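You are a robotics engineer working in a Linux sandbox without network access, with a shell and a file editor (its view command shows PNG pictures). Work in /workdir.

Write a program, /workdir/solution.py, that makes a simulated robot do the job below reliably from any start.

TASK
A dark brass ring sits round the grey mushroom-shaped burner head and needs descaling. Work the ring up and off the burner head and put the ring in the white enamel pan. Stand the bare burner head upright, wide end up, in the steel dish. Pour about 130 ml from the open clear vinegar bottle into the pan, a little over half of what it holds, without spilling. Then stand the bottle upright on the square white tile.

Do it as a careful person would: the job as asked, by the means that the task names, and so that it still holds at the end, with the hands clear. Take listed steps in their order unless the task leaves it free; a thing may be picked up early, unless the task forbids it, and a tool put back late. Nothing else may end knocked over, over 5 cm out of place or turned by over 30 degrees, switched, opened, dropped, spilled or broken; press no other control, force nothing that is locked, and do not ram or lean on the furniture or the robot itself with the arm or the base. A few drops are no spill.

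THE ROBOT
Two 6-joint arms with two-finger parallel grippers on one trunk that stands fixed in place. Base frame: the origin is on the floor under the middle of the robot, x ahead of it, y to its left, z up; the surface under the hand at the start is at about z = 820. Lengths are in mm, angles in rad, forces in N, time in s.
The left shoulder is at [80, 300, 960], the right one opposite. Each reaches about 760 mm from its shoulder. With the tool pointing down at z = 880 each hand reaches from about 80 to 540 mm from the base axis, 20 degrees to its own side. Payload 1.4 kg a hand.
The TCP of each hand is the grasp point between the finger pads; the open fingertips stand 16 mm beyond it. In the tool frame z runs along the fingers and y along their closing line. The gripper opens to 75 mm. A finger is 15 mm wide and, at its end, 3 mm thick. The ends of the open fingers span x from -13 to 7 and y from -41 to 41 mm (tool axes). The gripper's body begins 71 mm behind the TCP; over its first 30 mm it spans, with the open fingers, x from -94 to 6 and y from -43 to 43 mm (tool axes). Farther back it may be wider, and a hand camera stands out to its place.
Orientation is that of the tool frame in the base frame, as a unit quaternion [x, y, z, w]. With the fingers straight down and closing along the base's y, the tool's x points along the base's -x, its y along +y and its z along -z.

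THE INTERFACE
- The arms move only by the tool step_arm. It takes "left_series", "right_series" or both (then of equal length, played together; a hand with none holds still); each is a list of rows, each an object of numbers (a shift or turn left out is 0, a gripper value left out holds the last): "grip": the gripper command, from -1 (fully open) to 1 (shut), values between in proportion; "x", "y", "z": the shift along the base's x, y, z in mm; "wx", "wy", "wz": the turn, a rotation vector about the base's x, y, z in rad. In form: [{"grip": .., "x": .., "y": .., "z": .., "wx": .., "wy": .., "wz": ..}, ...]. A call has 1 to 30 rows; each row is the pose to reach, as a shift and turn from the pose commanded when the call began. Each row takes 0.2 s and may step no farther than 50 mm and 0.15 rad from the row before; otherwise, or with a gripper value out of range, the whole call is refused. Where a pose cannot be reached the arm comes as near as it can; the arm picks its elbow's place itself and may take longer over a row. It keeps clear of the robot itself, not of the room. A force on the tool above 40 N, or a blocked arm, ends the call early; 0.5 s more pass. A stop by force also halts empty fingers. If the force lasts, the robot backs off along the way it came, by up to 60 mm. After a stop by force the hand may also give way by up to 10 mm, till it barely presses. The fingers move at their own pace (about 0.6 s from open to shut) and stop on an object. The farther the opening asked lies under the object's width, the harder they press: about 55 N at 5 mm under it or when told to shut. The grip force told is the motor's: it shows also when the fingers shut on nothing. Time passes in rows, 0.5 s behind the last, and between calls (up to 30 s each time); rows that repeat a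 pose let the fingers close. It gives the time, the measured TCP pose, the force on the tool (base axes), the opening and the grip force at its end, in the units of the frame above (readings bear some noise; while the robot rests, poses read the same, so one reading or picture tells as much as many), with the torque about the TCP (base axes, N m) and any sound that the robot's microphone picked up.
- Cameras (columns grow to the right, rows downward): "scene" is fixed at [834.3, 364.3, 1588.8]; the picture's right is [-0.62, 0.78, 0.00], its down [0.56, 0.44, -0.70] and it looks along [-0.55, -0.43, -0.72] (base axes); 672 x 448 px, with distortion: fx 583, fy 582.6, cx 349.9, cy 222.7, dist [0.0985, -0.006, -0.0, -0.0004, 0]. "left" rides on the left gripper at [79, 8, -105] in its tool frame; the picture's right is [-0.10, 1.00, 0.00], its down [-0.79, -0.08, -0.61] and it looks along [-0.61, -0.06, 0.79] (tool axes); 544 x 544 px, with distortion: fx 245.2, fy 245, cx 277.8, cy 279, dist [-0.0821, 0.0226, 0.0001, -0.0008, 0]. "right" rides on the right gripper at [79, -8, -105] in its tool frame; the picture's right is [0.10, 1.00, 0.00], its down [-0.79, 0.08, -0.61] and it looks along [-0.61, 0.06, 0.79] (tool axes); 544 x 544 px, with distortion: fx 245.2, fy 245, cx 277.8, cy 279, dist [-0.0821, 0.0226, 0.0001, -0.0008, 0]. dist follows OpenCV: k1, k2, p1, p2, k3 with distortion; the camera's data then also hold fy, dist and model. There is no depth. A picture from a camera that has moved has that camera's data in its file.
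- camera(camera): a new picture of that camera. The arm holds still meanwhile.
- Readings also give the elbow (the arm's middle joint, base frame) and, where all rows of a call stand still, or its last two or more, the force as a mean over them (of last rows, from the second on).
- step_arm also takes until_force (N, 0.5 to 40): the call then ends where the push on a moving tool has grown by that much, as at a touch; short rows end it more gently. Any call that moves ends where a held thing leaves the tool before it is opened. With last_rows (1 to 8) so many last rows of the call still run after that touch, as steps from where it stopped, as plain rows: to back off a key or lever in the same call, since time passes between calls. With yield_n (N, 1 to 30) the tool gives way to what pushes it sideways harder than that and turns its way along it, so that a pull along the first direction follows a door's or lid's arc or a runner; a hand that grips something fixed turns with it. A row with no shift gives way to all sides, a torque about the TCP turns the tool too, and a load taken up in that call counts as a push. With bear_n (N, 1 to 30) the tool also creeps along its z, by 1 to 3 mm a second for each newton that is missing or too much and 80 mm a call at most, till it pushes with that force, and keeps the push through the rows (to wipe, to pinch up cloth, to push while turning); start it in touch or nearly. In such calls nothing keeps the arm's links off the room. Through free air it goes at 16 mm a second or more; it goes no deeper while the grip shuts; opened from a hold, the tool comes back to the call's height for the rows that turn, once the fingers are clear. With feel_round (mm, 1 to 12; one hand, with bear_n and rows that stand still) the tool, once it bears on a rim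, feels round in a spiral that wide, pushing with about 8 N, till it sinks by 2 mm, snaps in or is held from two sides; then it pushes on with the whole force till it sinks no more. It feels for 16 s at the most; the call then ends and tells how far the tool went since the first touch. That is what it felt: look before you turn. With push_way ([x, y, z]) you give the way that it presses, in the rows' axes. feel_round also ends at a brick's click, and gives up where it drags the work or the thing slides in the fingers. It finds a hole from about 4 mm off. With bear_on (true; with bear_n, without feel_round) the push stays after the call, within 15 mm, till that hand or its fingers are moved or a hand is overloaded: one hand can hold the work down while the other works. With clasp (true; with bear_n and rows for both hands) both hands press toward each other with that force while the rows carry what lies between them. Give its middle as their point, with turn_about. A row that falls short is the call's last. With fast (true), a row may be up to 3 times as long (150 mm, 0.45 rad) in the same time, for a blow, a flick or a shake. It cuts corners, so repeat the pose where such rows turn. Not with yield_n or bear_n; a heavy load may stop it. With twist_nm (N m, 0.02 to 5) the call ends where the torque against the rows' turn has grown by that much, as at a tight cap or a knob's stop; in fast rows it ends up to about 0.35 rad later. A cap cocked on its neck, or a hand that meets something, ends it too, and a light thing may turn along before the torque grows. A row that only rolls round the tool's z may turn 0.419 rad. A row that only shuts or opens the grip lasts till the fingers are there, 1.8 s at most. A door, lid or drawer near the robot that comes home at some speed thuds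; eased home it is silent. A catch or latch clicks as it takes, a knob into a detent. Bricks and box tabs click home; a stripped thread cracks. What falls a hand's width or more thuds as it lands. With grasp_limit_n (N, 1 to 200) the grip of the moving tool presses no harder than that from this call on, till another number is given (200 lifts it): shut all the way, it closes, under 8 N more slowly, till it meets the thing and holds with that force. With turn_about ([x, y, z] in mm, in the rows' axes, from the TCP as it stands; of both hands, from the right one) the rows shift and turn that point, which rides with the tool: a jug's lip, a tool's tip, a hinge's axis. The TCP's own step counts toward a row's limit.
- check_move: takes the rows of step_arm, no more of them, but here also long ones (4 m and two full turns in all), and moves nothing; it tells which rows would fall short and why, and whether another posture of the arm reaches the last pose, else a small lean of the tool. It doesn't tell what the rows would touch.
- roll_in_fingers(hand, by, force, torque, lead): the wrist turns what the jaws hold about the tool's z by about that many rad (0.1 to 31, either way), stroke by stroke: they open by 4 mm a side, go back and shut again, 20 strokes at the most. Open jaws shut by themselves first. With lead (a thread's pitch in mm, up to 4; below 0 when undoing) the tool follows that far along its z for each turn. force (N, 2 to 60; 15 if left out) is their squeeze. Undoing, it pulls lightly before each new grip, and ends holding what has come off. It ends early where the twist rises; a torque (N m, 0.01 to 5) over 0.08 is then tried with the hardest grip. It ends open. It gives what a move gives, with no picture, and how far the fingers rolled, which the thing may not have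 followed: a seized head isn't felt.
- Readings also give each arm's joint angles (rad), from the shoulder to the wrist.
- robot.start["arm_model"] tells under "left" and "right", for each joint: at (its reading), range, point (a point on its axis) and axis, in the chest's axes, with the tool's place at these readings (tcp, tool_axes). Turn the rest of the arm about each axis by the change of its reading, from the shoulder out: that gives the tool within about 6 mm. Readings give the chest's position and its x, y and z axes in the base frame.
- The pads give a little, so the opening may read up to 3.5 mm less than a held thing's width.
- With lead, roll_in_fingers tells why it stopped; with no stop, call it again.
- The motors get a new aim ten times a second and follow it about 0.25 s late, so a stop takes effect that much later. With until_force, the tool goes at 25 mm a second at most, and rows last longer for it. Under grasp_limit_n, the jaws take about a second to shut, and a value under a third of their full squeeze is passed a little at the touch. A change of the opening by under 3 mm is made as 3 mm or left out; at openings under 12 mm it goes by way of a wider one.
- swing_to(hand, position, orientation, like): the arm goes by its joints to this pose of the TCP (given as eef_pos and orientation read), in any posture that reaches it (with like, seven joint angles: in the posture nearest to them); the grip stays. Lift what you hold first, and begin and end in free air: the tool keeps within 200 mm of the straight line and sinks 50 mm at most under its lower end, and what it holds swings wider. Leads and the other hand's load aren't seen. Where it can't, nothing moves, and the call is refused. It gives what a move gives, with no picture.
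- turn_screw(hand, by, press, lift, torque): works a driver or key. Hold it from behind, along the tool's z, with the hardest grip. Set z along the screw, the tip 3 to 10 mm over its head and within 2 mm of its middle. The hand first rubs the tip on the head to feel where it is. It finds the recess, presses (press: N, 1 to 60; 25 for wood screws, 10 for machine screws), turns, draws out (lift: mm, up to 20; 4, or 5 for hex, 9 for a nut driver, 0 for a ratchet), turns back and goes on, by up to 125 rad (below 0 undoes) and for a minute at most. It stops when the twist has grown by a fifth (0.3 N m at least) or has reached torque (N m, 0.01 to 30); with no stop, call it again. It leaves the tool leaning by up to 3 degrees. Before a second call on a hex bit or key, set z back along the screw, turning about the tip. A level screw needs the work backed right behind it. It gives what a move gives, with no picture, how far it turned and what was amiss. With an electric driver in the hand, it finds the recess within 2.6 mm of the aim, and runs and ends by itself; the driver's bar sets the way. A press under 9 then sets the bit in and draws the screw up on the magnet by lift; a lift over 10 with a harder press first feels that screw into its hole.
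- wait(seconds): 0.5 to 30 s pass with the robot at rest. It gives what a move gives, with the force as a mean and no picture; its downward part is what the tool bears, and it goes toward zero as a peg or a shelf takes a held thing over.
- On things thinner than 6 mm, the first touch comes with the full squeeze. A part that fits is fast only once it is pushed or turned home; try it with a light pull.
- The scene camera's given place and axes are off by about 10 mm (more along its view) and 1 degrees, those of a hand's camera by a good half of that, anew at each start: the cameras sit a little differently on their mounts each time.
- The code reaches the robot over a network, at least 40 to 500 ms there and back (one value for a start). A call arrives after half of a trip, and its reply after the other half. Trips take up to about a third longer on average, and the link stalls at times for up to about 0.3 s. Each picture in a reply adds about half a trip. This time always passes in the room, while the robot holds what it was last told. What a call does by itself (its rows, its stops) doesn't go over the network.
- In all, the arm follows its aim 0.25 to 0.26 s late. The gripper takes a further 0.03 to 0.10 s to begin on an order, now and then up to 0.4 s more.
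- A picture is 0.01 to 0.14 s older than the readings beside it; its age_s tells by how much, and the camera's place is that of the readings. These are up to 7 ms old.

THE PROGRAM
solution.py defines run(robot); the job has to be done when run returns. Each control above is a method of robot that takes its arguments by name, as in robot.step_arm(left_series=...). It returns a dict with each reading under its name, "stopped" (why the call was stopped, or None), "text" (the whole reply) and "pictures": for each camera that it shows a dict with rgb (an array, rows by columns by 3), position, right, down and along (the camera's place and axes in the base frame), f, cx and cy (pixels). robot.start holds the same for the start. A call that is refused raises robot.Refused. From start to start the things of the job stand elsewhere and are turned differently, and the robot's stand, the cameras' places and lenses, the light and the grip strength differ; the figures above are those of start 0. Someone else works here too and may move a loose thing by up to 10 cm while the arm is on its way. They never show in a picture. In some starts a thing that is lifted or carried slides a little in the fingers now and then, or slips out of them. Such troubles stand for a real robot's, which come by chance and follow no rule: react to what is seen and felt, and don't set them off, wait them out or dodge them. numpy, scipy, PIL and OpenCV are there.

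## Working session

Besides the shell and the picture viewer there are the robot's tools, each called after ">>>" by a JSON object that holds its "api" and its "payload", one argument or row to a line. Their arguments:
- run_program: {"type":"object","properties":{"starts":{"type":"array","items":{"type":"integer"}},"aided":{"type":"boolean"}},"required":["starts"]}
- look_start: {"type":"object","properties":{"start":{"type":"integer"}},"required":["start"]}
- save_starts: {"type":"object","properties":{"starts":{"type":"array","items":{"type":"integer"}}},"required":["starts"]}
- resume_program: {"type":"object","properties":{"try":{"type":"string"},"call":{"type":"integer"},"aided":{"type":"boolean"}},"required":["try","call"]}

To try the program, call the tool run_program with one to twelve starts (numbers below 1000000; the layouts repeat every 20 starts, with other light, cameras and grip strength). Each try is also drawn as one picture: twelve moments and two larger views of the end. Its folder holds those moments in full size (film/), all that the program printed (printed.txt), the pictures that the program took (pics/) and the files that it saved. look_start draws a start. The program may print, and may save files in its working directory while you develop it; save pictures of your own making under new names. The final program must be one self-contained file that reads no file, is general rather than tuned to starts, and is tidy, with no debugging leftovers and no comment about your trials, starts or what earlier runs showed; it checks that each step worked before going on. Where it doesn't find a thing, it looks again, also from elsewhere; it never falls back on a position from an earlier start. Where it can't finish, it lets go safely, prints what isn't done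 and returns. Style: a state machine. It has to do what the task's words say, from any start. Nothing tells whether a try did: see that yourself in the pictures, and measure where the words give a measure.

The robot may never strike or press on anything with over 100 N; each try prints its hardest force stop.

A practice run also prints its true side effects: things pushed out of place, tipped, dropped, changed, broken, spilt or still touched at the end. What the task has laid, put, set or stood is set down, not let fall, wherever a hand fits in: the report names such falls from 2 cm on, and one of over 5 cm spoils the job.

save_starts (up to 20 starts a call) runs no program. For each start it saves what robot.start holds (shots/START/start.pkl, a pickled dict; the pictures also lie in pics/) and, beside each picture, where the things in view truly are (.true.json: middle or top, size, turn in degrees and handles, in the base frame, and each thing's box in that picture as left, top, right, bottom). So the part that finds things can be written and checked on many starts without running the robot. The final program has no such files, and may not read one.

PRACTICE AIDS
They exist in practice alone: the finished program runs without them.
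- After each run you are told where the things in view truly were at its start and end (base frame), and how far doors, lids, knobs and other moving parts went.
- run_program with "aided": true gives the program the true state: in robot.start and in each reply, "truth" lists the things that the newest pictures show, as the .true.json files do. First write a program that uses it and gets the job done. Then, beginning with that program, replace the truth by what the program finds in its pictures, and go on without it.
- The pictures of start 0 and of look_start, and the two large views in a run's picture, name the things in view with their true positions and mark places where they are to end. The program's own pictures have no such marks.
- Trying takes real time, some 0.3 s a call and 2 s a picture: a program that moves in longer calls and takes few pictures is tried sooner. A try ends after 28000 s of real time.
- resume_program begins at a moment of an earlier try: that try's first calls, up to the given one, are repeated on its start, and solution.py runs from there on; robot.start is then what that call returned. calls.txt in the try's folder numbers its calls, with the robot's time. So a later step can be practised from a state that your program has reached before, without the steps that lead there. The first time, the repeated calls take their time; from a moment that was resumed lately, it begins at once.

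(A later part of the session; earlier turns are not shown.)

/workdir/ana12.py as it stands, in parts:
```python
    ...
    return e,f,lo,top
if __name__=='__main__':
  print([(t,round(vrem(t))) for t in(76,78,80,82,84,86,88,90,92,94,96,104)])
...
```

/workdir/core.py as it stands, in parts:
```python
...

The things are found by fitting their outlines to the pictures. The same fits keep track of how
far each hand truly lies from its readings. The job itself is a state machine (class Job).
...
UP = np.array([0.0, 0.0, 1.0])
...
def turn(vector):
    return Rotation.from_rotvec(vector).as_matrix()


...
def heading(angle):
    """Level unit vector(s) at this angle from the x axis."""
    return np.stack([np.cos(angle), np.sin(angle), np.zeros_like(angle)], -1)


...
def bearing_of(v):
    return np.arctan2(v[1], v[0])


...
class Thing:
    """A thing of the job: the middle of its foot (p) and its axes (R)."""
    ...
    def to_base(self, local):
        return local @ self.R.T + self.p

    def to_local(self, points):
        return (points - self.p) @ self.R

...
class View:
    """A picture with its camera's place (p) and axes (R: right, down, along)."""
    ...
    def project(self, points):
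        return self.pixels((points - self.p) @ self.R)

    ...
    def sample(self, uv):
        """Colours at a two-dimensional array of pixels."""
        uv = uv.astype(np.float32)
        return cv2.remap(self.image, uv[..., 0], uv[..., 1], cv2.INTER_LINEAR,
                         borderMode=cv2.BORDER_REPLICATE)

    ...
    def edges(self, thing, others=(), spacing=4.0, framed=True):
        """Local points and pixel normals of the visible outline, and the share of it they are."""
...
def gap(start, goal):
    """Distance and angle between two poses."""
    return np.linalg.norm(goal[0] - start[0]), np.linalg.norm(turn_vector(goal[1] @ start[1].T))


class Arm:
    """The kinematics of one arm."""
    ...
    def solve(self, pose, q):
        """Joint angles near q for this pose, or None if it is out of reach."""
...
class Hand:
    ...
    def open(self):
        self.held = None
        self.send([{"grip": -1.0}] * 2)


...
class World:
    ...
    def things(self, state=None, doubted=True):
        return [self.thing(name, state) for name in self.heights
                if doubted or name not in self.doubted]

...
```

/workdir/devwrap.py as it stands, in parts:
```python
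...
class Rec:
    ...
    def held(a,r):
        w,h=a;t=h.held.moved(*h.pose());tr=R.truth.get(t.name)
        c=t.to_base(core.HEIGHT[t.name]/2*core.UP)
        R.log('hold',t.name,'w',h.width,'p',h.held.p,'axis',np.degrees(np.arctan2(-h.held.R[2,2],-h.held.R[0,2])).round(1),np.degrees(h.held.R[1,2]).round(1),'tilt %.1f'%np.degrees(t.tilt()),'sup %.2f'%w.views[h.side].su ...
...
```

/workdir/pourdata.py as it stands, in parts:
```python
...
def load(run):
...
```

```bash
cd /workdir; awk '/== approach bottle/{f=1} f' runs/008_start25/log.txt | cut -c1-220 | head -70; for s in 20 25 29 33; do echo $s; grep -E "dose|cpu" runs/008_start$s/log.txt; done
```

```text
[81 138s] == approach bottle
[81 138s] grasp bottle right 20 sw 0
[82 143s]   glide r 1 [ 504.8 -191.4  964.3] err [1.4 0.1 0.4] [-0.3  0.1  0.1]
[85 143s] look slr pan -0-12 87:10/69:10/81:8 | tile -3-7 89:5/91:10/94:1 | dish +5-11 87:10/81:10/64:3 | bottle -4-10 37:10/55:9/53:10 | ring -0-12 80:10/90:6/30:3 | head +6-11 33:8/45:9/-
[86 146s]   glide r 1 [ 513.9 -188.3  914.3] err [ 1.4 -1.9 -0.7] [-0.1  0.1  0.1]
[89 146s] look slr pan -0-12 86:10/68:10/46:8 | tile -3-7 87:5/92:10/92:5 | dish +5-11 87:10/77:10/55:3 | bottle -4-10 38:10/52:8/53:10 | ring -0-13 80:10/90:6/- | head +6-11 32:8/43:9/-
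[89 146s] == take bottle
[90 149s]   settle r err [-0.4  0.6 -0.8] [-0.1 -0.1  0. ]
[91 152s]   glide r 1 [ 576.7 -172.8  904.3] err [0.4 0.2 2.1] [-0.  -0.2  0.1]
[92 153s]   settle r err [-0.4  0.  -0.7] [-0.1  0.1  0.1]
[93 155s]   shut 60.7
[93 155s] == lift bottle
[94 158s]   glide r 1 [ 576.7 -172.7  964. ] err [ 0.2 -0.5 -3.8] [-0.1  0.3 -0.2]
[97 158s] look slr pan -0-12 86:10/68:10/79:7 | tile -3-7 -/92:10/- | dish +5-11 87:10/79:10/- | ring -0-13 80:10/89:6/65:4 | head +6-12 32:8/44:9/-
[97 158s] hold bottle w 60.7 p [80.4 -1.  30.7] axis 21.4 0.6 tilt 0.8 sup 0.38 err [-2.4 -9.4 -0.9] true tilt 1
[97 158s] == choose bottle
[97 158s] == bring_bottle bottle
[98 164s]   glide r 2 [685.4 -12.5 981.1] err [-1.2 -2.5 -0.2] [-0.2  0.1 -0.2]
[101 164s] look slr pan -0-12 78:8/62:9/92:3 | tile -3-7 93:10/91:10/- | dish +5-11 87:5/77:10/64:4 | ring -0-13 78:5/89:6/92:4 | head +5-11 17:4/44:9/29:1
[101 164s] hold bottle w 60.7 p [81.8  0.2 31.7] axis 21.0 -0.9 tilt 1.5 sup 0.42 err [  2.1 -11.5  -3.2] true tilt 2
[101 164s] == tip_bottle bottle
[104 175s] STOPPED stopped in row 2 (right hand): the arm was blocked; the commanded pose is now the measured one
[104 175s] TROUBLE a move was stopped: stopped in row 2 (right hand): the arm was blocked; the commanded pose is now the measured one
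[104 175s] == recover bottle
[104 175s] == right_bottle bottle
[108 180s] look slr pan +0-13 77:8/62:9/92:4 | tile -3-7 93:10/92:10/- | dish +5-11 88:6/81:10/73:4 | ring -0-13 79:5/84:3/74:3 | head +6-12 22:5/44:9/46:2
[108 180s] hold bottle w 60.1 p [81.8 -0.7 35.5] axis 24.9 -0.4 tilt 0.9 sup 0.46 err [  2.1 -11.6  -2.5] true tilt 0
[108 180s] == choose bottle
[108 180s] == bring_bottle bottle
[109 184s]   glide r 1 [685.9 -10.9 984.2] err [-0.2  1.2  8.9] [ 0.6 -1.   0.2]
[112 184s] look slr pan -0-13 78:8/62:9/91:2 | tile -3-7 93:10/92:10/- | dish +5-11 86:4/80:10/72:4 | ring -0-12 73:7/89:6/94:3 | head +6-12 18:1/43:9/39:1
[112 184s] hold bottle w 60.1 p [81.3 -0.3 34.3] axis 23.8 -0.8 tilt 0.2 sup 0.43 err [  3.8 -11.   -1.9] true tilt 2
[112 184s] == tip_bottle bottle
[115 195s] STOPPED stopped in row 2 (right hand): the arm was blocked; the commanded pose is now the measured one
[115 195s] TROUBLE a move was stopped: stopped in row 2 (right hand): the arm was blocked; the commanded pose is now the measured one
[115 195s] == recover bottle
[115 195s] == right_bottle bottle
[119 201s] look slr pan +0-12 77:8/63:9/91:4 | tile -3-7 93:10/92:10/- | dish +5-11 87:5/76:10/72:4 | ring -0-13 78:6/79:3/70:3 | head +6-12 15:3/43:9/51:3
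[119 201s] hold bottle w 60.1 p [81.7 -0.7 34.9] axis 24.8 -0.4 tilt 4.3 sup 0.43 err [  1.6 -12.3  -2.3] true tilt 4
[119 201s] == choose bottle
[119 201s] == bring_bottle bottle
[120 204s]   glide r 1 [686.2 -10.5 983.8] err [ 2.2  0.5 19.4] [ 0.9 -1.9  0. ]
[123 204s] look slr pan +0-13 79:7/67:10/89:2 | tile -3-7 93:10/92:10/- | dish +5-11 87:4/78:10/74:3 | ring +0-12 73:7/89:6/91:2 | head +6-12 -/44:9/-
[123 204s] hold bottle w 60.1 p [81.8  0.2 37.1] axis 26.5 -1.2 tilt 3.5 sup 0.47 err [  2.5 -11.5  -3.3] true tilt 3
[123 204s] == tip_bottle bottle
[123 204s] TROUBLE the right hand cannot reach its aim
[123 204s] == recover bottle
[124 209s] STOPPED stopped in row 5 (right hand): the arm was blocked; the commanded pose is now the measured one
[124 209s] TROUBLE a move was stopped: stopped in row 5 (right hand): the arm was blocked; the commanded pose is now the measured one
[124 209s] == recover bottle
[125 210s]   glide r 1 [ 683.1  -10.  1029.7] err [6.8 2.1 4.1] [ 0.9 -2.1  0.2]
[128 210s] look slr pan +0-13 80:7/67:10/84:2 | tile -3-7 93:10/91:10/- | dish +5-11 63:2/78:10/75:2 | ring +0-12 75:8/89:6/- | head +6-12 -/44:9/-
[128 210s] hold bottle w 60.1 p [81.9 -0.1 37.1] axis 26.3 -0.9 tilt 7.8 sup 0.46 err [  2.6 -11.9  -2.9] true tilt 7
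[128 210s] == choose bottle
[128 210s] == bring_bottle bottle
[129 214s]   glide r 1 [686.9 -10.3 984.8] err [-0.6 -1.9  1.3] [-0.2 -0.2 -0.4]
[132 214s] look slr pan -0-12 80:8/66:9/91:2 | tile -3-7 93:10/91:10/- | dish +5-11 86:4/78:10/61:2 | ring +0-12 68:7/89:6/89:3 | head +5-12 -/45:9/-
[132 214s] hold bottle w 60.1 p [81.3 -0.4 35.5] axis 26.2 -0.3 tilt 0.9 sup 0.50 err [  0.9 -12.   -2.2] true tilt 1
[132 214s] == tip_bottle bottle
[137 228s]   settle r err [0.2 1.3 1.9] [ 0.  -0.3 -0.2]
[138 231s]   glide l 1 [ 571.4  107.4 1043.9] err [-0.9  3.4  2.2] [0.3 0.  0.6]
[141 231s] look slr pan -0-13 76:5/79:10/86:4 | tile -3-7 93:10/92:10/- | dish +5-11 89:5/71:2/- | ring -1-13 -/90:8/85:5 | head +6-11 34:8/-/-
[141 231s] hold bottle w 59.9 p [81.9 -0.8 36.3] axis 26.9 0.1 tilt 68.3 sup 0.42 err [ -1.6 -14.3   0.1] true tilt 68
[143 236s] STOPPED stopped in row 2 (right hand): the arm was blocked; the commanded pose is now the measured one
[143 236s] TROUBLE a move was stopped: stopped in row 2 (right hand): the arm was blocked; the commanded pose is now the measured one
[143 236s] == recover bottle
[143 236s] == right_bottle bottle
[144 238s]   glide l 1 [ 369.1  217.3 1060. ] err [0.9 5.8 4. ] [ 0.5 -0.7  0.9]
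[148 244s] look slr pan +0-13 78:8/65:9/85:4 | tile -3-7 93:10/92:10/- | dish +6-10 88:4/79:10/72:3 | ring -0-13 70:6/73:3/67:3 | head +6-11 -/45:9/-
[148 244s] hold bottle w 59.9 p [81.6 -0.7 40.4] axis 29.4 0.0 tilt 2.6 sup 0.46 err [  0.4 -13.2  -2.1] true tilt 4
20
[109 177s] dose tilt 74.1 true 73 rise -0.1 onsets [] vol 0
[112 185s] dose tilt 80.2 true 79 rise -0.2 onsets [] vol 0
[115 193s] dose tilt 86.1 true 84 rise -0.1 onsets [] vol 47
[118 200s] dose tilt 89.4 true 87 rise 1.3 onsets [85.5] vol 68
[121 206s] dose tilt 92.1 true 90 rise 3.7 onsets [85.5 84.6] vol 110
[124 213s] dose tilt 93.8 true 92 rise 4.6 onsets [85.5 84.6 84.7] vol 134
[145 246s] cpu 40
25
[181 289s] dose tilt 73.9 true 73 rise 0.1 onsets [] vol 0
[184 296s] dose tilt 79.9 true 79 rise -0.2 onsets [] vol 0
[187 304s] dose tilt 85.9 true 85 rise 0.6 onsets [] vol 45
[190 311s] dose tilt 89.3 true 89 rise 2.4 onsets [84.] vol 80
[193 317s] dose tilt 91.6 true 91 rise 3.9 onsets [84.  83.7] vol 114
[196 324s] dose tilt 92.6 true 92 rise 5.0 onsets [84.  83.7 83.1] vol 130
[221 361s] cpu 51
29
[121 196s] dose tilt 74.1 true 73 rise 0.0 onsets [] vol 0
[124 203s] dose tilt 80.2 true 79 rise 0.2 onsets [] vol 0
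[127 211s] dose tilt 86.1 true 85 rise 0.9 onsets [] vol 47
[130 218s] dose tilt 89.4 true 88 rise 2.1 onsets [84.5] vol 78
[133 225s] dose tilt 91.8 true 91 rise 4.7 onsets [84.5 82.6] vol 119
[136 231s] dose tilt 92.5 true 91 rise 4.9 onsets [84.5 82.6 83.1] vol 131
[158 266s] cpu 42
33
[115 156s] dose tilt 73.7 true 74 rise 0.0 onsets [] vol 0
[118 162s] dose tilt 79.7 true 80 rise -0.1 onsets [] vol 0
[121 169s] dose tilt 86.0 true 86 rise 0.3 onsets [] vol 46
[124 175s] dose tilt 89.1 true 89 rise 2.9 onsets [83.1] vol 87
[127 181s] dose tilt 91.3 true 91 rise 4.3 onsets [83.1 82.8] vol 118
[130 186s] dose tilt 92.2 true 92 rise 5.5 onsets [83.1 82.8 82.1] vol 133
[151 214s] cpu 43
```

```bash
cd /workdir; cat > calls.py <<'EOF'
import pickle,sys,numpy as np
from core import *
np.set_printoptions(precision=2,suppress=True,linewidth=220)
run,a,b=sys.argv[1],int(sys.argv[2]),int(sys.argv[3]);side=sys.argv[4] if len(sys.argv)>4 else 'right'
st,calls,ex=pickle.load(open(f'runs/{run}/rec.pkl','rb'))
A=Arm(st['arm_model'][side],np.array(st['chest position']));print('range',A.range.T)
for i,(n,k,r) in enumerate(calls[a-1:b],a):
    if n=='camera':continue
    S=k.get(side+'_series') or [{}];w=S[-1]
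    print(i,n,len(S),np.array([w.get(c,0) for c in('x','y','z','wx','wy','wz')]),'q',np.array(r[side+'_joint angles'])[A.used],'p',r[side+'_eef_pos'],'F',r[side+'_force'],'w',r[side+'_grip_width'],(r['stopped'] or '')[:30])
EOF
python3 calls.py 008_start25 93 146
```

```text
range [[-2.58 -1.54  0.46 -1.54  0.03 -2.06]
 [ 3.02  2.06  3.05  1.54  3.11  2.06]]
93 step_arm 2 [0 0 0 0 0 0] q [ 0.27  0.41  2.15 -0.74  1.57  0.03] p [572.0, -156.5, 929.6] F [-3.2, -1.4, 0.1] w 60.7 
94 step_arm 10 [ 5.53  1.81 95.59  0.03 -0.1  -0.  ] q [ 0.27  0.27  2.06 -0.51  1.58  0.03] p [570.8, -156.7, 985.3] F [-1.1, -0.3, -6.6] w 60.7 
98 step_arm 14 [102.25 164.94  18.21  -0.09  -0.     0.56] q [ 0.37  0.9   0.93  0.05  1.15 -0.14] p [675.7, 4.3, 1010.7] F [-12.3, -4.6, -2.9] w 60.7 
102 step_arm 28 [ 37.54 -70.81 -29.04  -1.04  -0.56  -0.22] q [ 0.45  0.94  1.06 -0.08  1.75 -1.19] p [713.3, -61.5, 973.9] F [5.9, 2.0, 0.4] w 59.9 
103 step_arm 2 [-0.71 -8.42 19.48  0.   -0.02 -0.01] q [ 0.45  0.92  1.07 -0.08  1.76 -1.21] p [712.6, -66.2, 983.3] F [9.2, 4.1, -3.3] w 59.9 
104 step_arm 2 [-2.99  5.61 -2.34  0.01  0.01  0.01] q [ 0.45  0.93  1.08 -0.03  1.75 -1.19] p [705.2, -65.6, 963.5] F [0.6, 0.7, -1.0] w 59.9 stopped in row 2 (right hand):
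105 step_arm 24 [-29.86  73.22  50.91   1.07   0.49   0.11] q [ 0.38  0.93  0.9   0.1   1.21 -0.15] p [675.3, 6.6, 989.9] F [9.1, 3.9, -1.8] w 60.1 
109 step_arm 3 [ 4.53  1.67 18.55 -0.02 -0.01  0.04] q [ 0.38  0.96  0.74  0.21  1.16 -0.18] p [679.0, 9.0, 1023.1] F [-2.3, -0.3, -3.1] w 60.1 
113 step_arm 29 [ 34.91 -73.23 -41.76  -1.04  -0.53  -0.22] q [ 0.45  0.98  0.96  0.02  1.79 -1.19] p [716.5, -64.5, 973.7] F [6.5, 2.4, -0.9] w 59.9 
114 step_arm 2 [-2.58 -1.17 18.8   0.02 -0.05 -0.01] q [ 0.46  0.95  1.   -0.03  1.81 -1.19] p [714.5, -64.9, 982.7] F [11.7, 5.3, -2.9] w 59.9 
115 step_arm 2 [ 3.76 -5.09  7.54  0.01 -0.01 -0.01] q [ 0.46  0.96  1.02 -0.01  1.81 -1.18] p [711.2, -67.3, 968.7] F [0.3, 0.0, -1.3] w 59.9 stopped in row 2 (right hand):
116 step_arm 24 [-35.66  77.98  39.31   1.06   0.53   0.12] q [ 0.39  0.98  0.78  0.24  1.22 -0.16] p [673.9, 7.8, 986.5] F [-4.3, -1.4, -5.1] w 60.1 
120 step_arm 3 [ 7.37  1.11 24.47  0.02 -0.08  0.05] q [ 0.38  0.97  0.69  0.23  1.16 -0.17] p [682.2, 8.8, 1032.6] F [-12.0, -4.2, -4.9] w 60.1 
124 step_arm 5 [-4.57 -2.06 49.45  0.06 -0.06  0.  ] q [ 0.37  0.96  0.69  0.24  1.15 -0.15] p [677.9, 8.7, 1033.2] F [-2.3, -0.6, -1.6] w 60.1 stopped in row 5 (right hand):
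125 step_arm 5 [ 0.63 -0.57 59.65  0.08 -0.12  0.01] q [ 0.37  0.94  0.69  0.17  1.13 -0.13] p [682.3, 10.1, 1064.7] F [4.0, 1.9, -2.9] w 60.1 
129 step_arm 5 [  2.97   3.63 -60.04  -0.07   0.13  -0.19] q [ 0.42  0.95  0.77  0.2   1.37 -0.09] p [682.2, 8.3, 1016.7] F [-9.0, -3.7, -5.2] w 60.1 
133 step_arm 28 [ 32.25 -71.95 -30.64  -1.02  -0.54  -0.22] q [ 0.48  0.97  1.07 -0.24  1.9  -1.14] p [716.0, -61.0, 987.4] F [-5.4, -4.1, -2.6] w 59.9 
134 step_arm 2 [-1.35 -2.08 -3.6  -0.   -0.   -0.02] q [ 0.49  0.97  1.08 -0.26  1.94 -1.14] p [713.5, -62.2, 985.1] F [0.8, -0.8, -2.5] w 59.9 
135 step_arm 2 [ 4.04 -3.29  2.52  0.   -0.    0.  ] q [ 0.48  0.97  1.07 -0.26  1.93 -1.14] p [715.7, -64.0, 989.7] F [1.1, 1.0, -2.5] w 59.9 
136 step_arm 2 [ -3.81   3.14 -11.95  -0.01   0.02  -0.01] q [ 0.49  0.97  1.07 -0.26  1.93 -1.14] p [714.0, -61.9, 985.6] F [-5.5, -3.1, -0.7] w 59.9 
137 step_arm 2 [ 1.68 -0.26  3.5   0.   -0.01 -0.  ] q [ 0.49  0.98  1.06 -0.26  1.94 -1.14] p [715.2, -62.4, 985.8] F [-13.8, -7.8, -1.6] w 59.9 
138 step_arm 1 [0 0 0 0 0 0] q [ 0.49  0.98  1.06 -0.26  1.94 -1.14] p [715.3, -62.4, 986.3] F [-7.9, -3.9, -2.0] w 59.9 
142 step_arm 2 [-5.69 -1.07 -0.29  0.01  0.02 -0.01] q [ 0.49  0.98  1.09 -0.24  1.95 -1.13] p [710.8, -64.0, 970.7] F [-5.3, -4.0, -3.3] w 59.9 
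143 step_arm 2 [ 0.5   3.01 17.76  0.02 -0.03  0.  ] q [ 0.49  0.98  1.09 -0.2   1.94 -1.11] p [706.0, -61.9, 957.5] F [0.3, -0.5, -1.1] w 59.9 stopped in row 2 (right hand):
144 step_arm 1 [0 0 0 0 0 0] q [ 0.49  0.98  1.09 -0.2   1.94 -1.11] p [705.9, -62.0, 957.1] F [0.3, 0.0, -1.2] w 59.9 
145 step_arm 24 [-27.7   73.23  53.75   1.07   0.5    0.1 ] q [ 0.43  1.    0.69  0.32  1.41 -0.06] p [676.3, 10.9, 989.3] F [-5.2, -2.1, -5.3] w 59.9 
```

```bash
cd /workdir; cat > ana14.py <<'EOF'
import pickle,numpy as np,glob,sys
from core import *
np.set_printoptions(precision=1,suppress=True,linewidth=200)
out=[]
for run in sorted(glob.glob('runs/00[678]_*')):
    st,calls,ex=pickle.load(open(f'{run}/rec.pkl','rb'));side='right'
    pose=lambda r:(np.array(r[side+'_eef_pos']),Rotation.from_quat(r[side+'_orientation']).as_matrix())
    P=pose(st);prev=P;a=Arm(st['arm_model'][side],np.array(st['chest position']))
    for i,(n,k,r) in enumerate(calls,1):
        if n=='step_arm' and side+'_series' in k:
            w=k[side+'_series'][-1];P0=P;P=(P[0]+[w.get(c,0) for c in 'xyz'],turn([w.get(c,0) for c in('wx','wy','wz')])@P[1])
            m=pose(r);ref=prev if r['stopped'] else m
            d,an=gap(ref,P);q=np.array(r[side+'_joint angles'])[a.used];s=a.solve(P,q)
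            out.append((d,np.degrees(an),run[5:],i,len(k[side+'_series']),'STOP' if r['stopped'] else '',P[0]-ref[0],'moved %.1f'%gap(prev,m)[0],'before %.1f'%gap(prev,P0)[0],None if s is None else np.degrees(s-q)))
            if r['stopped']:P=m
        if side+'_eef_pos' in r:prev=pose(r)
out.sort(key=lambda o:-o[0])
for o in out[:14]+[o for o in out[14:] if o[5]]:print('%.1f %.1f'%o[:2],*o[2:])
print([ (round(o[0]),round(o[1],1)) for o in sorted(out,key=lambda o:-o[1])[:10]])
EOF
python3 ana14.py; python3 - <<'EOF'
import pickle
st,calls,ex=pickle.load(open('/workdir/runs/008_start25/rec.pkl','rb'))
print(calls[103][2]['text']); print(calls[103][1])
EOF
```

```text
52.0 6.7 006_start3 122 2  [ 6.7  1.4 51.6] moved 4.6 before 44.8 [ 0.1 -2.5 -1.3 -3.   1.  -0.8]
49.5 8.5 008_start25 124 5 STOP [-3.9  0.9 49.3] moved 4.3 before 3.1 [-0.9 -3.5  2.9 -7.9 -4.4 -0.3]
46.4 6.2 008_start25 103 2  [ 4.3 -2.1 46.2] moved 10.5 before 36.4 [-0.1 -2.4 -0.6 -3.2  0.7 -1. ]
45.6 6.0 008_start29 109 2  [ 5.2  1.2 45.3] moved 4.6 before 41.9 [ 0.  -2.6 -0.7 -2.9  0.4 -0.7]
44.8 5.7 006_start3 121 2  [ 6.6 -1.6 44.3] moved 5.6 before 36.8 [-0.2 -2.3 -0.7 -2.8  0.5 -0.8]
44.5 6.2 007_start16 96 4  [ 5.4  3.1 44. ] moved 7.3 before 20.0 [-0.1 -2.1 -1.6 -2.3 -0.8 -0.2]
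44.4 5.8 007_start16 94 4  [ 6.1  2.1 43.9] moved 8.3 before 20.9 [-0.1 -2.1 -1.7 -2.  -0.3 -0. ]
44.4 5.7 007_start16 92 4  [ 4.3  3.7 44. ] moved 9.4 before 22.2 [-0.  -2.1 -1.7 -1.9 -0.8  0.2]
44.3 6.2 006_start3 108 9  [ 5.7  1.6 43.9] moved 23.7 before 40.7 [ 0.2 -2.5 -0.2 -3.5  0.9 -1.4]
44.2 5.7 007_start16 98 4  [ 5.9  2.5 43.7] moved 7.3 before 19.8 [-0.1 -2.  -1.9 -1.7 -0.3  0. ]
44.0 5.6 008_start25 104 2 STOP [ 1.3  3.6 43.8] moved 21.1 before 46.4 [ 0.2 -2.7 -1.3 -5.5  1.1 -1.4]
43.8 5.9 007_start2 105 3  [ 4.5  2.6 43.5] moved 6.4 before 18.4 [ 0.1 -2.2 -1.5 -2.1 -0.1 -0.1]
42.5 5.6 006_start1 96 5  [ 2.9  4.5 42.1] moved 15.3 before 23.6 [ 0.1 -2.  -1.7 -1.5 -0.6 -0.2]
42.0 5.8 007_start2 103 4  [ 2.9  3.8 41.7] moved 13.0 before 22.3 [ 0.1 -2.2 -1.3 -2.3 -0.7  0.1]
39.6 6.8 008_start25 143 2 STOP [-1.7  3.3 39.4] moved 14.2 before 21.8 [ 0.9 -1.6 -2.1 -4.6  4.5  0.4]
35.3 4.0 008_start25 115 2 STOP [ 1.5 -5.3 34.8] moved 14.6 before 27.4 [-0.2 -2.8 -0.6 -3.1  1.  -1. ]
[(49, np.float64(8.5)), (40, np.float64(6.8)), (52, np.float64(6.7)), (46, np.float64(6.2)), (44, np.float64(6.2)), (44, np.float64(6.2)), (42, np.float64(6.1)), (25, np.float64(6.0)), (21, np.float64(6.0)), (46, np.float64(6.0))]
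clock: 174.9
left_eef_pos: [366.8, 224.4, 1053.8]
left_orientation: [0.205, 0.938, -0.079, 0.268]
left_force: [0.3, 0.1, 0.5]
left_torque: [-0.02, 0.01, 0.01]
left_grip_width: 75.0
left_grasp_force: 0.1
left_joint angles: [0.18, -0.138, 0.0, 1.709, 1.028, 1.4, -0.202]
left_elbow: [44.1, 303.1, 1221.9]
right_eef_pos: [705.2, -65.6, 963.5]
right_orientation: [-0.574, 0.605, -0.267, 0.483]
right_force: [0.6, 0.7, -1.0]
right_torque: [0.03, 0.01, 0.01]
right_grip_width: 59.9
right_grasp_force: 55.7
right_joint angles: [0.45, 0.925, 0.0, 1.082, -0.028, 1.752, -1.189]
right_elbow: [267.9, -199.9, 1119.0]
right joints allow a turn about the tool's z of: [3.316, -0.698]
chest position: [0.1, 0.1, 959.9]
chest axes: [[1.0, 0.0, -0.0001], [0.0, 1.0, 0.0], [0.0001, 0.0, 1.0]]
stops so far: 1
stopped in row 2 (right hand): the arm was blocked; the commanded pose is now the measured one
{'right_series': [{'x': -2.721556696796938, 'y': 5.012775464366172, 'z': -2.482522183134961, 'wx': 0.006019340970266048, 'wy': 0.012579290442896197, 'wz': 0.005367713407171253}, {'x': -2.9905415507269026, 'y': 5.613510088663787, 'z': -2.33928664821633, 'wx': 0.008107509323072342, 'wy': 0.013211962275581184, 'wz': 0.005749013007708337}]}
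```

```bash
cd /workdir; cat >> ana14.py <<'EOF'
print('----')
L=[o for o in out if o[0]>27 and not o[5]]
L.sort(key=lambda o:float(o[7].split()[1]))
for o in L[:24]:print('%.1f %.1f'%o[:2],*o[2:])
EOF
python3 ana14.py | sed -n '/----/,$p'; python3 - <<'EOF'
import pickle,glob,collections,numpy as np
for run in('008_start25','008_start29'):
    st,calls,ex=pickle.load(open(f'/workdir/runs/{run}/rec.pkl','rb'));t=0;o=[]
    for i,(n,k,r) in enumerate(calls,1):
        if 'clock' in r:
            if n=='step_arm' and 95<i<135 and calls[i-2][0]!='camera':o.append((i,len(k.get('right_series',[])),round(r['clock']-t-.2*len(k.get('right_series',[])),1)))
            t=r['clock']
    print(run,o)
EOF
```

```text
----
31.1 4.8 007_start2 123 2  [ 5.7  0.6 30.5] moved 0.2 before 28.9 [-0.  -1.4 -0.3 -3.1  0.8 -1.2]
28.9 4.5 007_start2 122 2  [ 5.1  1.1 28.5] moved 0.4 before 21.3 [ 0.1 -1.3 -0.4 -2.9  0.8 -1.1]
30.7 4.9 008_start20 100 2  [ 8.   3.  29.5] moved 0.5 before 22.9 [ 0.2 -0.5 -1.5 -2.8  1.  -1.2]
30.1 5.0 007_start16 102 30  [ 7.3  3.3 29.1] moved 1.3 before 29.0 [-0.  -1.  -0.9 -3.  -0.4 -0.1]
28.1 4.7 007_start2 113 30  [ 5.1  3.4 27.4] moved 1.3 before 26.8 [-0.1 -1.  -0.8 -2.8 -0.5  0.1]
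35.2 5.2 008_start29 107 2  [ 3.9  0.3 34.9] moved 1.4 before 31.1 [ 0.1 -2.1  0.4 -3.6  0.5 -1.4]
34.6 5.2 007_start16 111 2  [ 8.2  1.1 33.6] moved 1.4 before 20.4 [-0.1 -1.3 -1.  -2.9  0.6 -1.2]
34.3 5.2 007_start2 124 2  [ 5.9  1.2 33.7] moved 1.5 before 31.1 [ 0.  -1.5 -0.5 -3.2  0.7 -1.2]
29.0 4.5 007_start16 101 30  [ 6.5  2.9 28.2] moved 1.8 before 30.6 [-0.1 -1.  -1.  -2.5 -0.4 -0. ]
28.3 4.3 006_start3 112 2  [ 6.9  1.7 27.4] moved 1.8 before 27.5 [ 0.1 -0.4 -1.9 -2.   1.  -0.8]
36.8 5.2 006_start3 120 2  [ 5.   0.2 36.5] moved 2.0 before 33.2 [ 0.  -1.9 -0.1 -3.1  0.7 -0.8]
27.5 4.5 006_start3 111 2  [ 5.6  1.4 26.9] moved 2.1 before 31.2 [ 0.2 -0.8 -0.7 -2.8  1.1 -0.8]
33.2 4.9 006_start3 119 2  [ 6.8 -1.6 32.5] moved 2.6 before 21.3 [-0.2 -1.6 -0.4 -2.9  0.3 -0.8]
31.1 5.0 008_start29 106 2  [ 3.6  0.1 30.9] moved 2.9 before 20.0 [ 0.2 -1.8  0.6 -3.9  0.8 -1.4]
33.9 5.0 008_start29 117 2  [ 6.2  0.4 33.4] moved 3.0 before 35.3 [-0.  -1.4 -0.8 -2.8  0.6 -1.2]
29.5 4.7 008_start33 109 2  [ 8.6  2.6 28.1] moved 4.3 before 22.2 [ 0.2 -0.1 -2.1 -2.3  1.1 -1.1]
52.0 6.7 006_start3 122 2  [ 6.7  1.4 51.6] moved 4.6 before 44.8 [ 0.1 -2.5 -1.3 -3.   1.  -0.8]
45.6 6.0 008_start29 109 2  [ 5.2  1.2 45.3] moved 4.6 before 41.9 [ 0.  -2.6 -0.7 -2.9  0.4 -0.7]
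35.3 5.2 008_start29 116 2  [ 6.9 -2.  34.6] moved 4.7 before 41.7 [-0.3 -1.5 -0.7 -3.1  0.2 -1.3]
28.5 4.4 006_start8 117 2  [ 8.5  0.9 27.2] moved 4.7 before 21.0 [ 0.1 -0.3 -1.9 -2.1  0.9 -0.5]
41.7 6.1 008_start29 115 2  [ 4.6 -1.1 41.5] moved 4.8 before 40.1 [ 0.  -2.5  0.1 -3.8  0.7 -1.3]
29.3 3.1 008_start25 167 2  [-3.4  1.  29.1] moved 4.8 before 21.0 [ 0.2 -2.9  1.  -1.  -0.   0.4]
28.9 4.8 008_start20 101 2  [ 7.3  3.1 27.8] moved 5.1 before 30.7 [ 0.2 -0.6 -1.1 -3.1  0.9 -1.2]
41.9 5.6 008_start29 108 2  [ 4.9 -3.  41.5] moved 5.2 before 35.2 [-0.2 -2.4 -0.5 -2.8  0.8 -1.1]
008_start25 [(103, 2, 0.9), (104, 2, 1.3), (105, 24, 0.8), (114, 2, 0.9), (115, 2, 1.3), (116, 24, 0.8), (125, 5, 0.9), (134, 2, 0.8)]
008_start29 [(96, 2, 1.0), (97, 10, 0.8), (106, 2, 0.9), (107, 2, 0.8), (108, 2, 0.8), (109, 2, 0.9), (110, 0, 3.6), (115, 2, 0.8), (116, 2, 0.8), (117, 2, 0.9)]
```

```bash
cd /workdir; cat > rec.py <<'EOF'
import pickle,cv2,numpy as np
from core import *
np.set_printoptions(precision=1,suppress=True,linewidth=200)
def views(run):
    st,calls,ex=pickle.load(open(f'runs/{run}/rec.pkl','rb'));V=[]
    for e in ex:
        if 'p' not in e:continue
        pic=calls[e['call']][2]['pictures'][e['cam']];v=View(e['cam'],pic);v.p,v.R,v.free=e['p'],e['R'],e['free'];v.rgb=pic['rgb'];v.tag=e['tag'];v.call=e['call']+1
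        v.things={n:Thing(n,p,R) for n,p,R in e['things']};v.held={n:Thing(n,p,R) for n,p,R in e['held']};v.clock=e['clock'];v.truth=e['truth'];v.doubted=e['doubted'];V.append(v)
    return V
def drawn(v,gamma=1.):
    im=np.ascontiguousarray(((v.rgb[...,::-1]/255.)**gamma*255).astype(np.uint8));T=[*v.things.values(),*v.held.values()]
    for t in T:
        l,_,_=v.edges(t,T,7.)
        for u in v.project(t.to_base(l)):cv2.circle(im,tuple(int(round(x)) for x in u),0,(0,0,255) if t.name not in v.doubted else (255,0,255),1)
    if v.camera!='scene':im=np.ascontiguousarray(im[::-1,::-1])
    cv2.putText(im,f'{v.call} {v.tag} {v.camera}',(3,14),0,.5,(0,255,255),1);return im
if __name__=='__main__':
    import sys
    V={v.call:v for v in views(sys.argv[1])};ims=[drawn(V[int(c)]) for c in sys.argv[2:]]
    ims=[cv2.copyMakeBorder(i,0,544-i.shape[0],0,672-i.shape[1],0) if any(j.shape[1]>544 for j in ims) else i for i in ims];n=min(3,len(ims))
    while len(ims)%n:ims.append(ims[0]*0)
    cv2.imwrite('v/a.png',np.vstack([np.hstack(ims[i:i+n]) for i in range(0,len(ims),n)]))
EOF
cat > levels.py <<'EOF'
import sys
from rec import *
def wall(v,b,zs=np.arange(112,15,-.25),angs=np.radians(np.arange(-60,60,1.)),r=29.5):
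    e=b.to_local(v.p);P=b.to_base(r*heading(bearing_of(e)+angs)[None]+zs[:,None,None]*UP)
    a=v.sample(v.project(P));g=a.mean(2);g=(g-cv2.GaussianBlur(g,(0,0),14))*5+.5
    im=np.ascontiguousarray((np.clip(np.dstack([g]*3),0,1)*255).astype(np.uint8))
    for z in range(20,112,10):
        y=int((112-z)*4);im[y,:10]=im[y,-10:]=(0,0,255);cv2.putText(im,str(z),(11,y+4),0,.33,(0,0,255),1)
    return im
if __name__=='__main__':
    ims=[]
    for run in sys.argv[1:]:
        V=[v for v in views(run) if v.camera=='right' and 'bottle' in v.held]
        for v in([v for v in V if v.tag=='bring_bottle'][0],[v for v in V if v.tag=='carry'][-1]):
            im=wall(v,v.held['bottle']);cv2.putText(im,run[9:],(45,12),0,.45,(255,0,0),1);ims.append(im)
    n=12
    while len(ims)>n and len(ims)%n:ims.append(ims[0]*0)
    cv2.imwrite('v/a.png',np.vstack([np.hstack(ims[i:i+n]) for i in range(0,len(ims),n)]))
EOF
python3 levels.py 008_start20 008_start25 008_start29 008_start33; for s in 20 29 33; do grep "hold" runs/008_start$s/log.txt | cut -c1-130; done
```

```text
[23 57s] hold ring w 66.7 p [15.3 -0.  25.2] axis 49.4 0.5 tilt 1.4 sup 0.89 err [-2.4 -3.1  0.4] true tilt 1
[27 62s] hold ring w 66.7 p [15.3 -0.  24.8] axis 48.6 0.5 tilt 5.9 sup 0.90 err [-3.2 -4.7 -0.2] true tilt 7
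[61 109s] hold head w 47.3 p [26.6  0.1 37.1] axis 50.6 -0.1 tilt 0.9 sup 0.42 err [-2.  -3.8  0.2] true tilt 1
[65 114s] hold head w 47.3 p [26.5  0.  35.5] axis 52.2 0.1 tilt 1.0 sup 0.46 err [-2.3 -3.3  0.9] true tilt 1
[93 149s] hold bottle w 60.4 p [80.   0.7 25.8] axis 19.4 0.2 tilt 0.9 sup 0.48 err [-2.7 -1.7  0.8] true tilt 1
[97 155s] hold bottle w 60.4 p [80.7  0.3 26.3] axis 20.1 0.2 tilt 0.8 sup 0.41 err [-3.  -4.2 -1.8] true tilt 0
[105 170s] hold bottle w 59.9 p [81.5  0.3 25.5] axis 19.7 0.8 tilt 68.6 sup 0.44 err [-1.6 -4.8 -1.8] true tilt 68
[130 226s] hold bottle w 59.7 p [79.6  0.6 26.9] axis 21.6 0.2 tilt 1.7 sup 0.45 err [-2.  -3.8 -0.2] true tilt 3
[134 232s] hold bottle w 58.5 p [82.6 -0.7 24.4] axis 23.5 2.1 tilt 2.7 sup 0.49 err [-0.3 -0.5 -0.8] true tilt 4
[25 60s] hold ring w 67.3 p [16.  -0.3 25.7] axis 49.4 1.0 tilt 1.4 sup 0.89 err [-6.1 -6.2 -0.2] true tilt 0
[29 66s] hold ring w 67.3 p [15.8 -0.3 25.7] axis 48.8 0.6 tilt 3.0 sup 0.90 err [-4.5 -7.  -1.2] true tilt 4
[62 111s] hold head w 47.2 p [23.2  0.1 39.9] axis 55.0 -0.3 tilt 1.2 sup 0.41 err [-4.8 -5.1 -0.9] true tilt 1
[66 116s] hold head w 47.2 p [22.9  0.1 40.8] axis 54.6 -0.4 tilt 0.6 sup 0.45 err [-3.4 -4.2 -1.7] true tilt 0
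[100 160s] hold bottle w 60.1 p [86.  -0.3 30.3] axis 21.4 0.3 tilt 0.5 sup 0.48 err [-5.1 -5.2 -0.4] true tilt 1
[104 166s] hold bottle w 60.1 p [86.5 -0.9 32.7] axis 23.0 0.8 tilt 2.3 sup 0.49 err [-5.9 -4.6 -2.9] true tilt 1
[113 182s] hold bottle w 60.1 p [85.9 -1.2 30.5] axis 20.9 0.8 tilt 68.3 sup 0.40 err [-4.5 -7.4 -1.2] true tilt 67
[142 244s] hold bottle w 59.7 p [86.3 -0.9 33.3] axis 23.3 1.0 tilt 1.8 sup 0.44 err [-5.1 -7.  -3.1] true tilt 1
[146 251s] hold bottle w 59.7 p [86.3 -0.3 32.3] axis 23.5 0.2 tilt 0.9 sup 0.44 err [-4.9 -5.8  0.6] true tilt 2
[25 55s] hold ring w 66.9 p [21.5 -0.4 21. ] axis 40.2 0.8 tilt 1.3 sup 0.90 err [ 0.5 -0.8 -0.5] true tilt 1
[29 59s] hold ring w 66.9 p [20.6  0.6 21.9] axis 40.4 0.9 tilt 3.9 sup 0.86 err [ 0.8  0.9 -1. ] true tilt 4
[62 97s] hold head w 47.3 p [26.2 -0.3 34.1] axis 51.9 -0.1 tilt 1.3 sup 0.42 err [-0.7  0.3  0.8] true tilt 0
[66 101s] hold head w 47.3 p [26.1 -0.3 33.7] axis 52.4 0.3 tilt 0.6 sup 0.46 err [-1.1 -0.4  1.1] true tilt 2
[99 133s] hold bottle w 60.7 p [80.8 -0.7 24.9] axis 18.7 0.4 tilt 1.9 sup 0.38 err [0.5 0.9 0.4] true tilt 1
[103 137s] hold bottle w 60.5 p [81.3 -1.7 29.3] axis 21.6 0.9 tilt 3.1 sup 0.39 err [ 0.8  2.  -2.6] true tilt 2
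[108 147s] hold bottle w 60.5 p [80.9 -1.3 27.4] axis 22.1 0.6 tilt 66.6 sup 0.47 err [-1.9 -2.7 -0.8] true tilt 67
[136 198s] hold bottle w 60.1 p [81.5 -0.8 28.1] axis 22.0 -0.0 tilt 1.1 sup 0.35 err [ 0.7 -0.8 -2.3] true tilt 1
[140 203s] hold bottle w 60.1 p [80.  -2.5 27.1] axis 21.6 1.1 tilt 0.9 sup 0.44 err [ 0.5 -1.   0.2] true tilt 0
```

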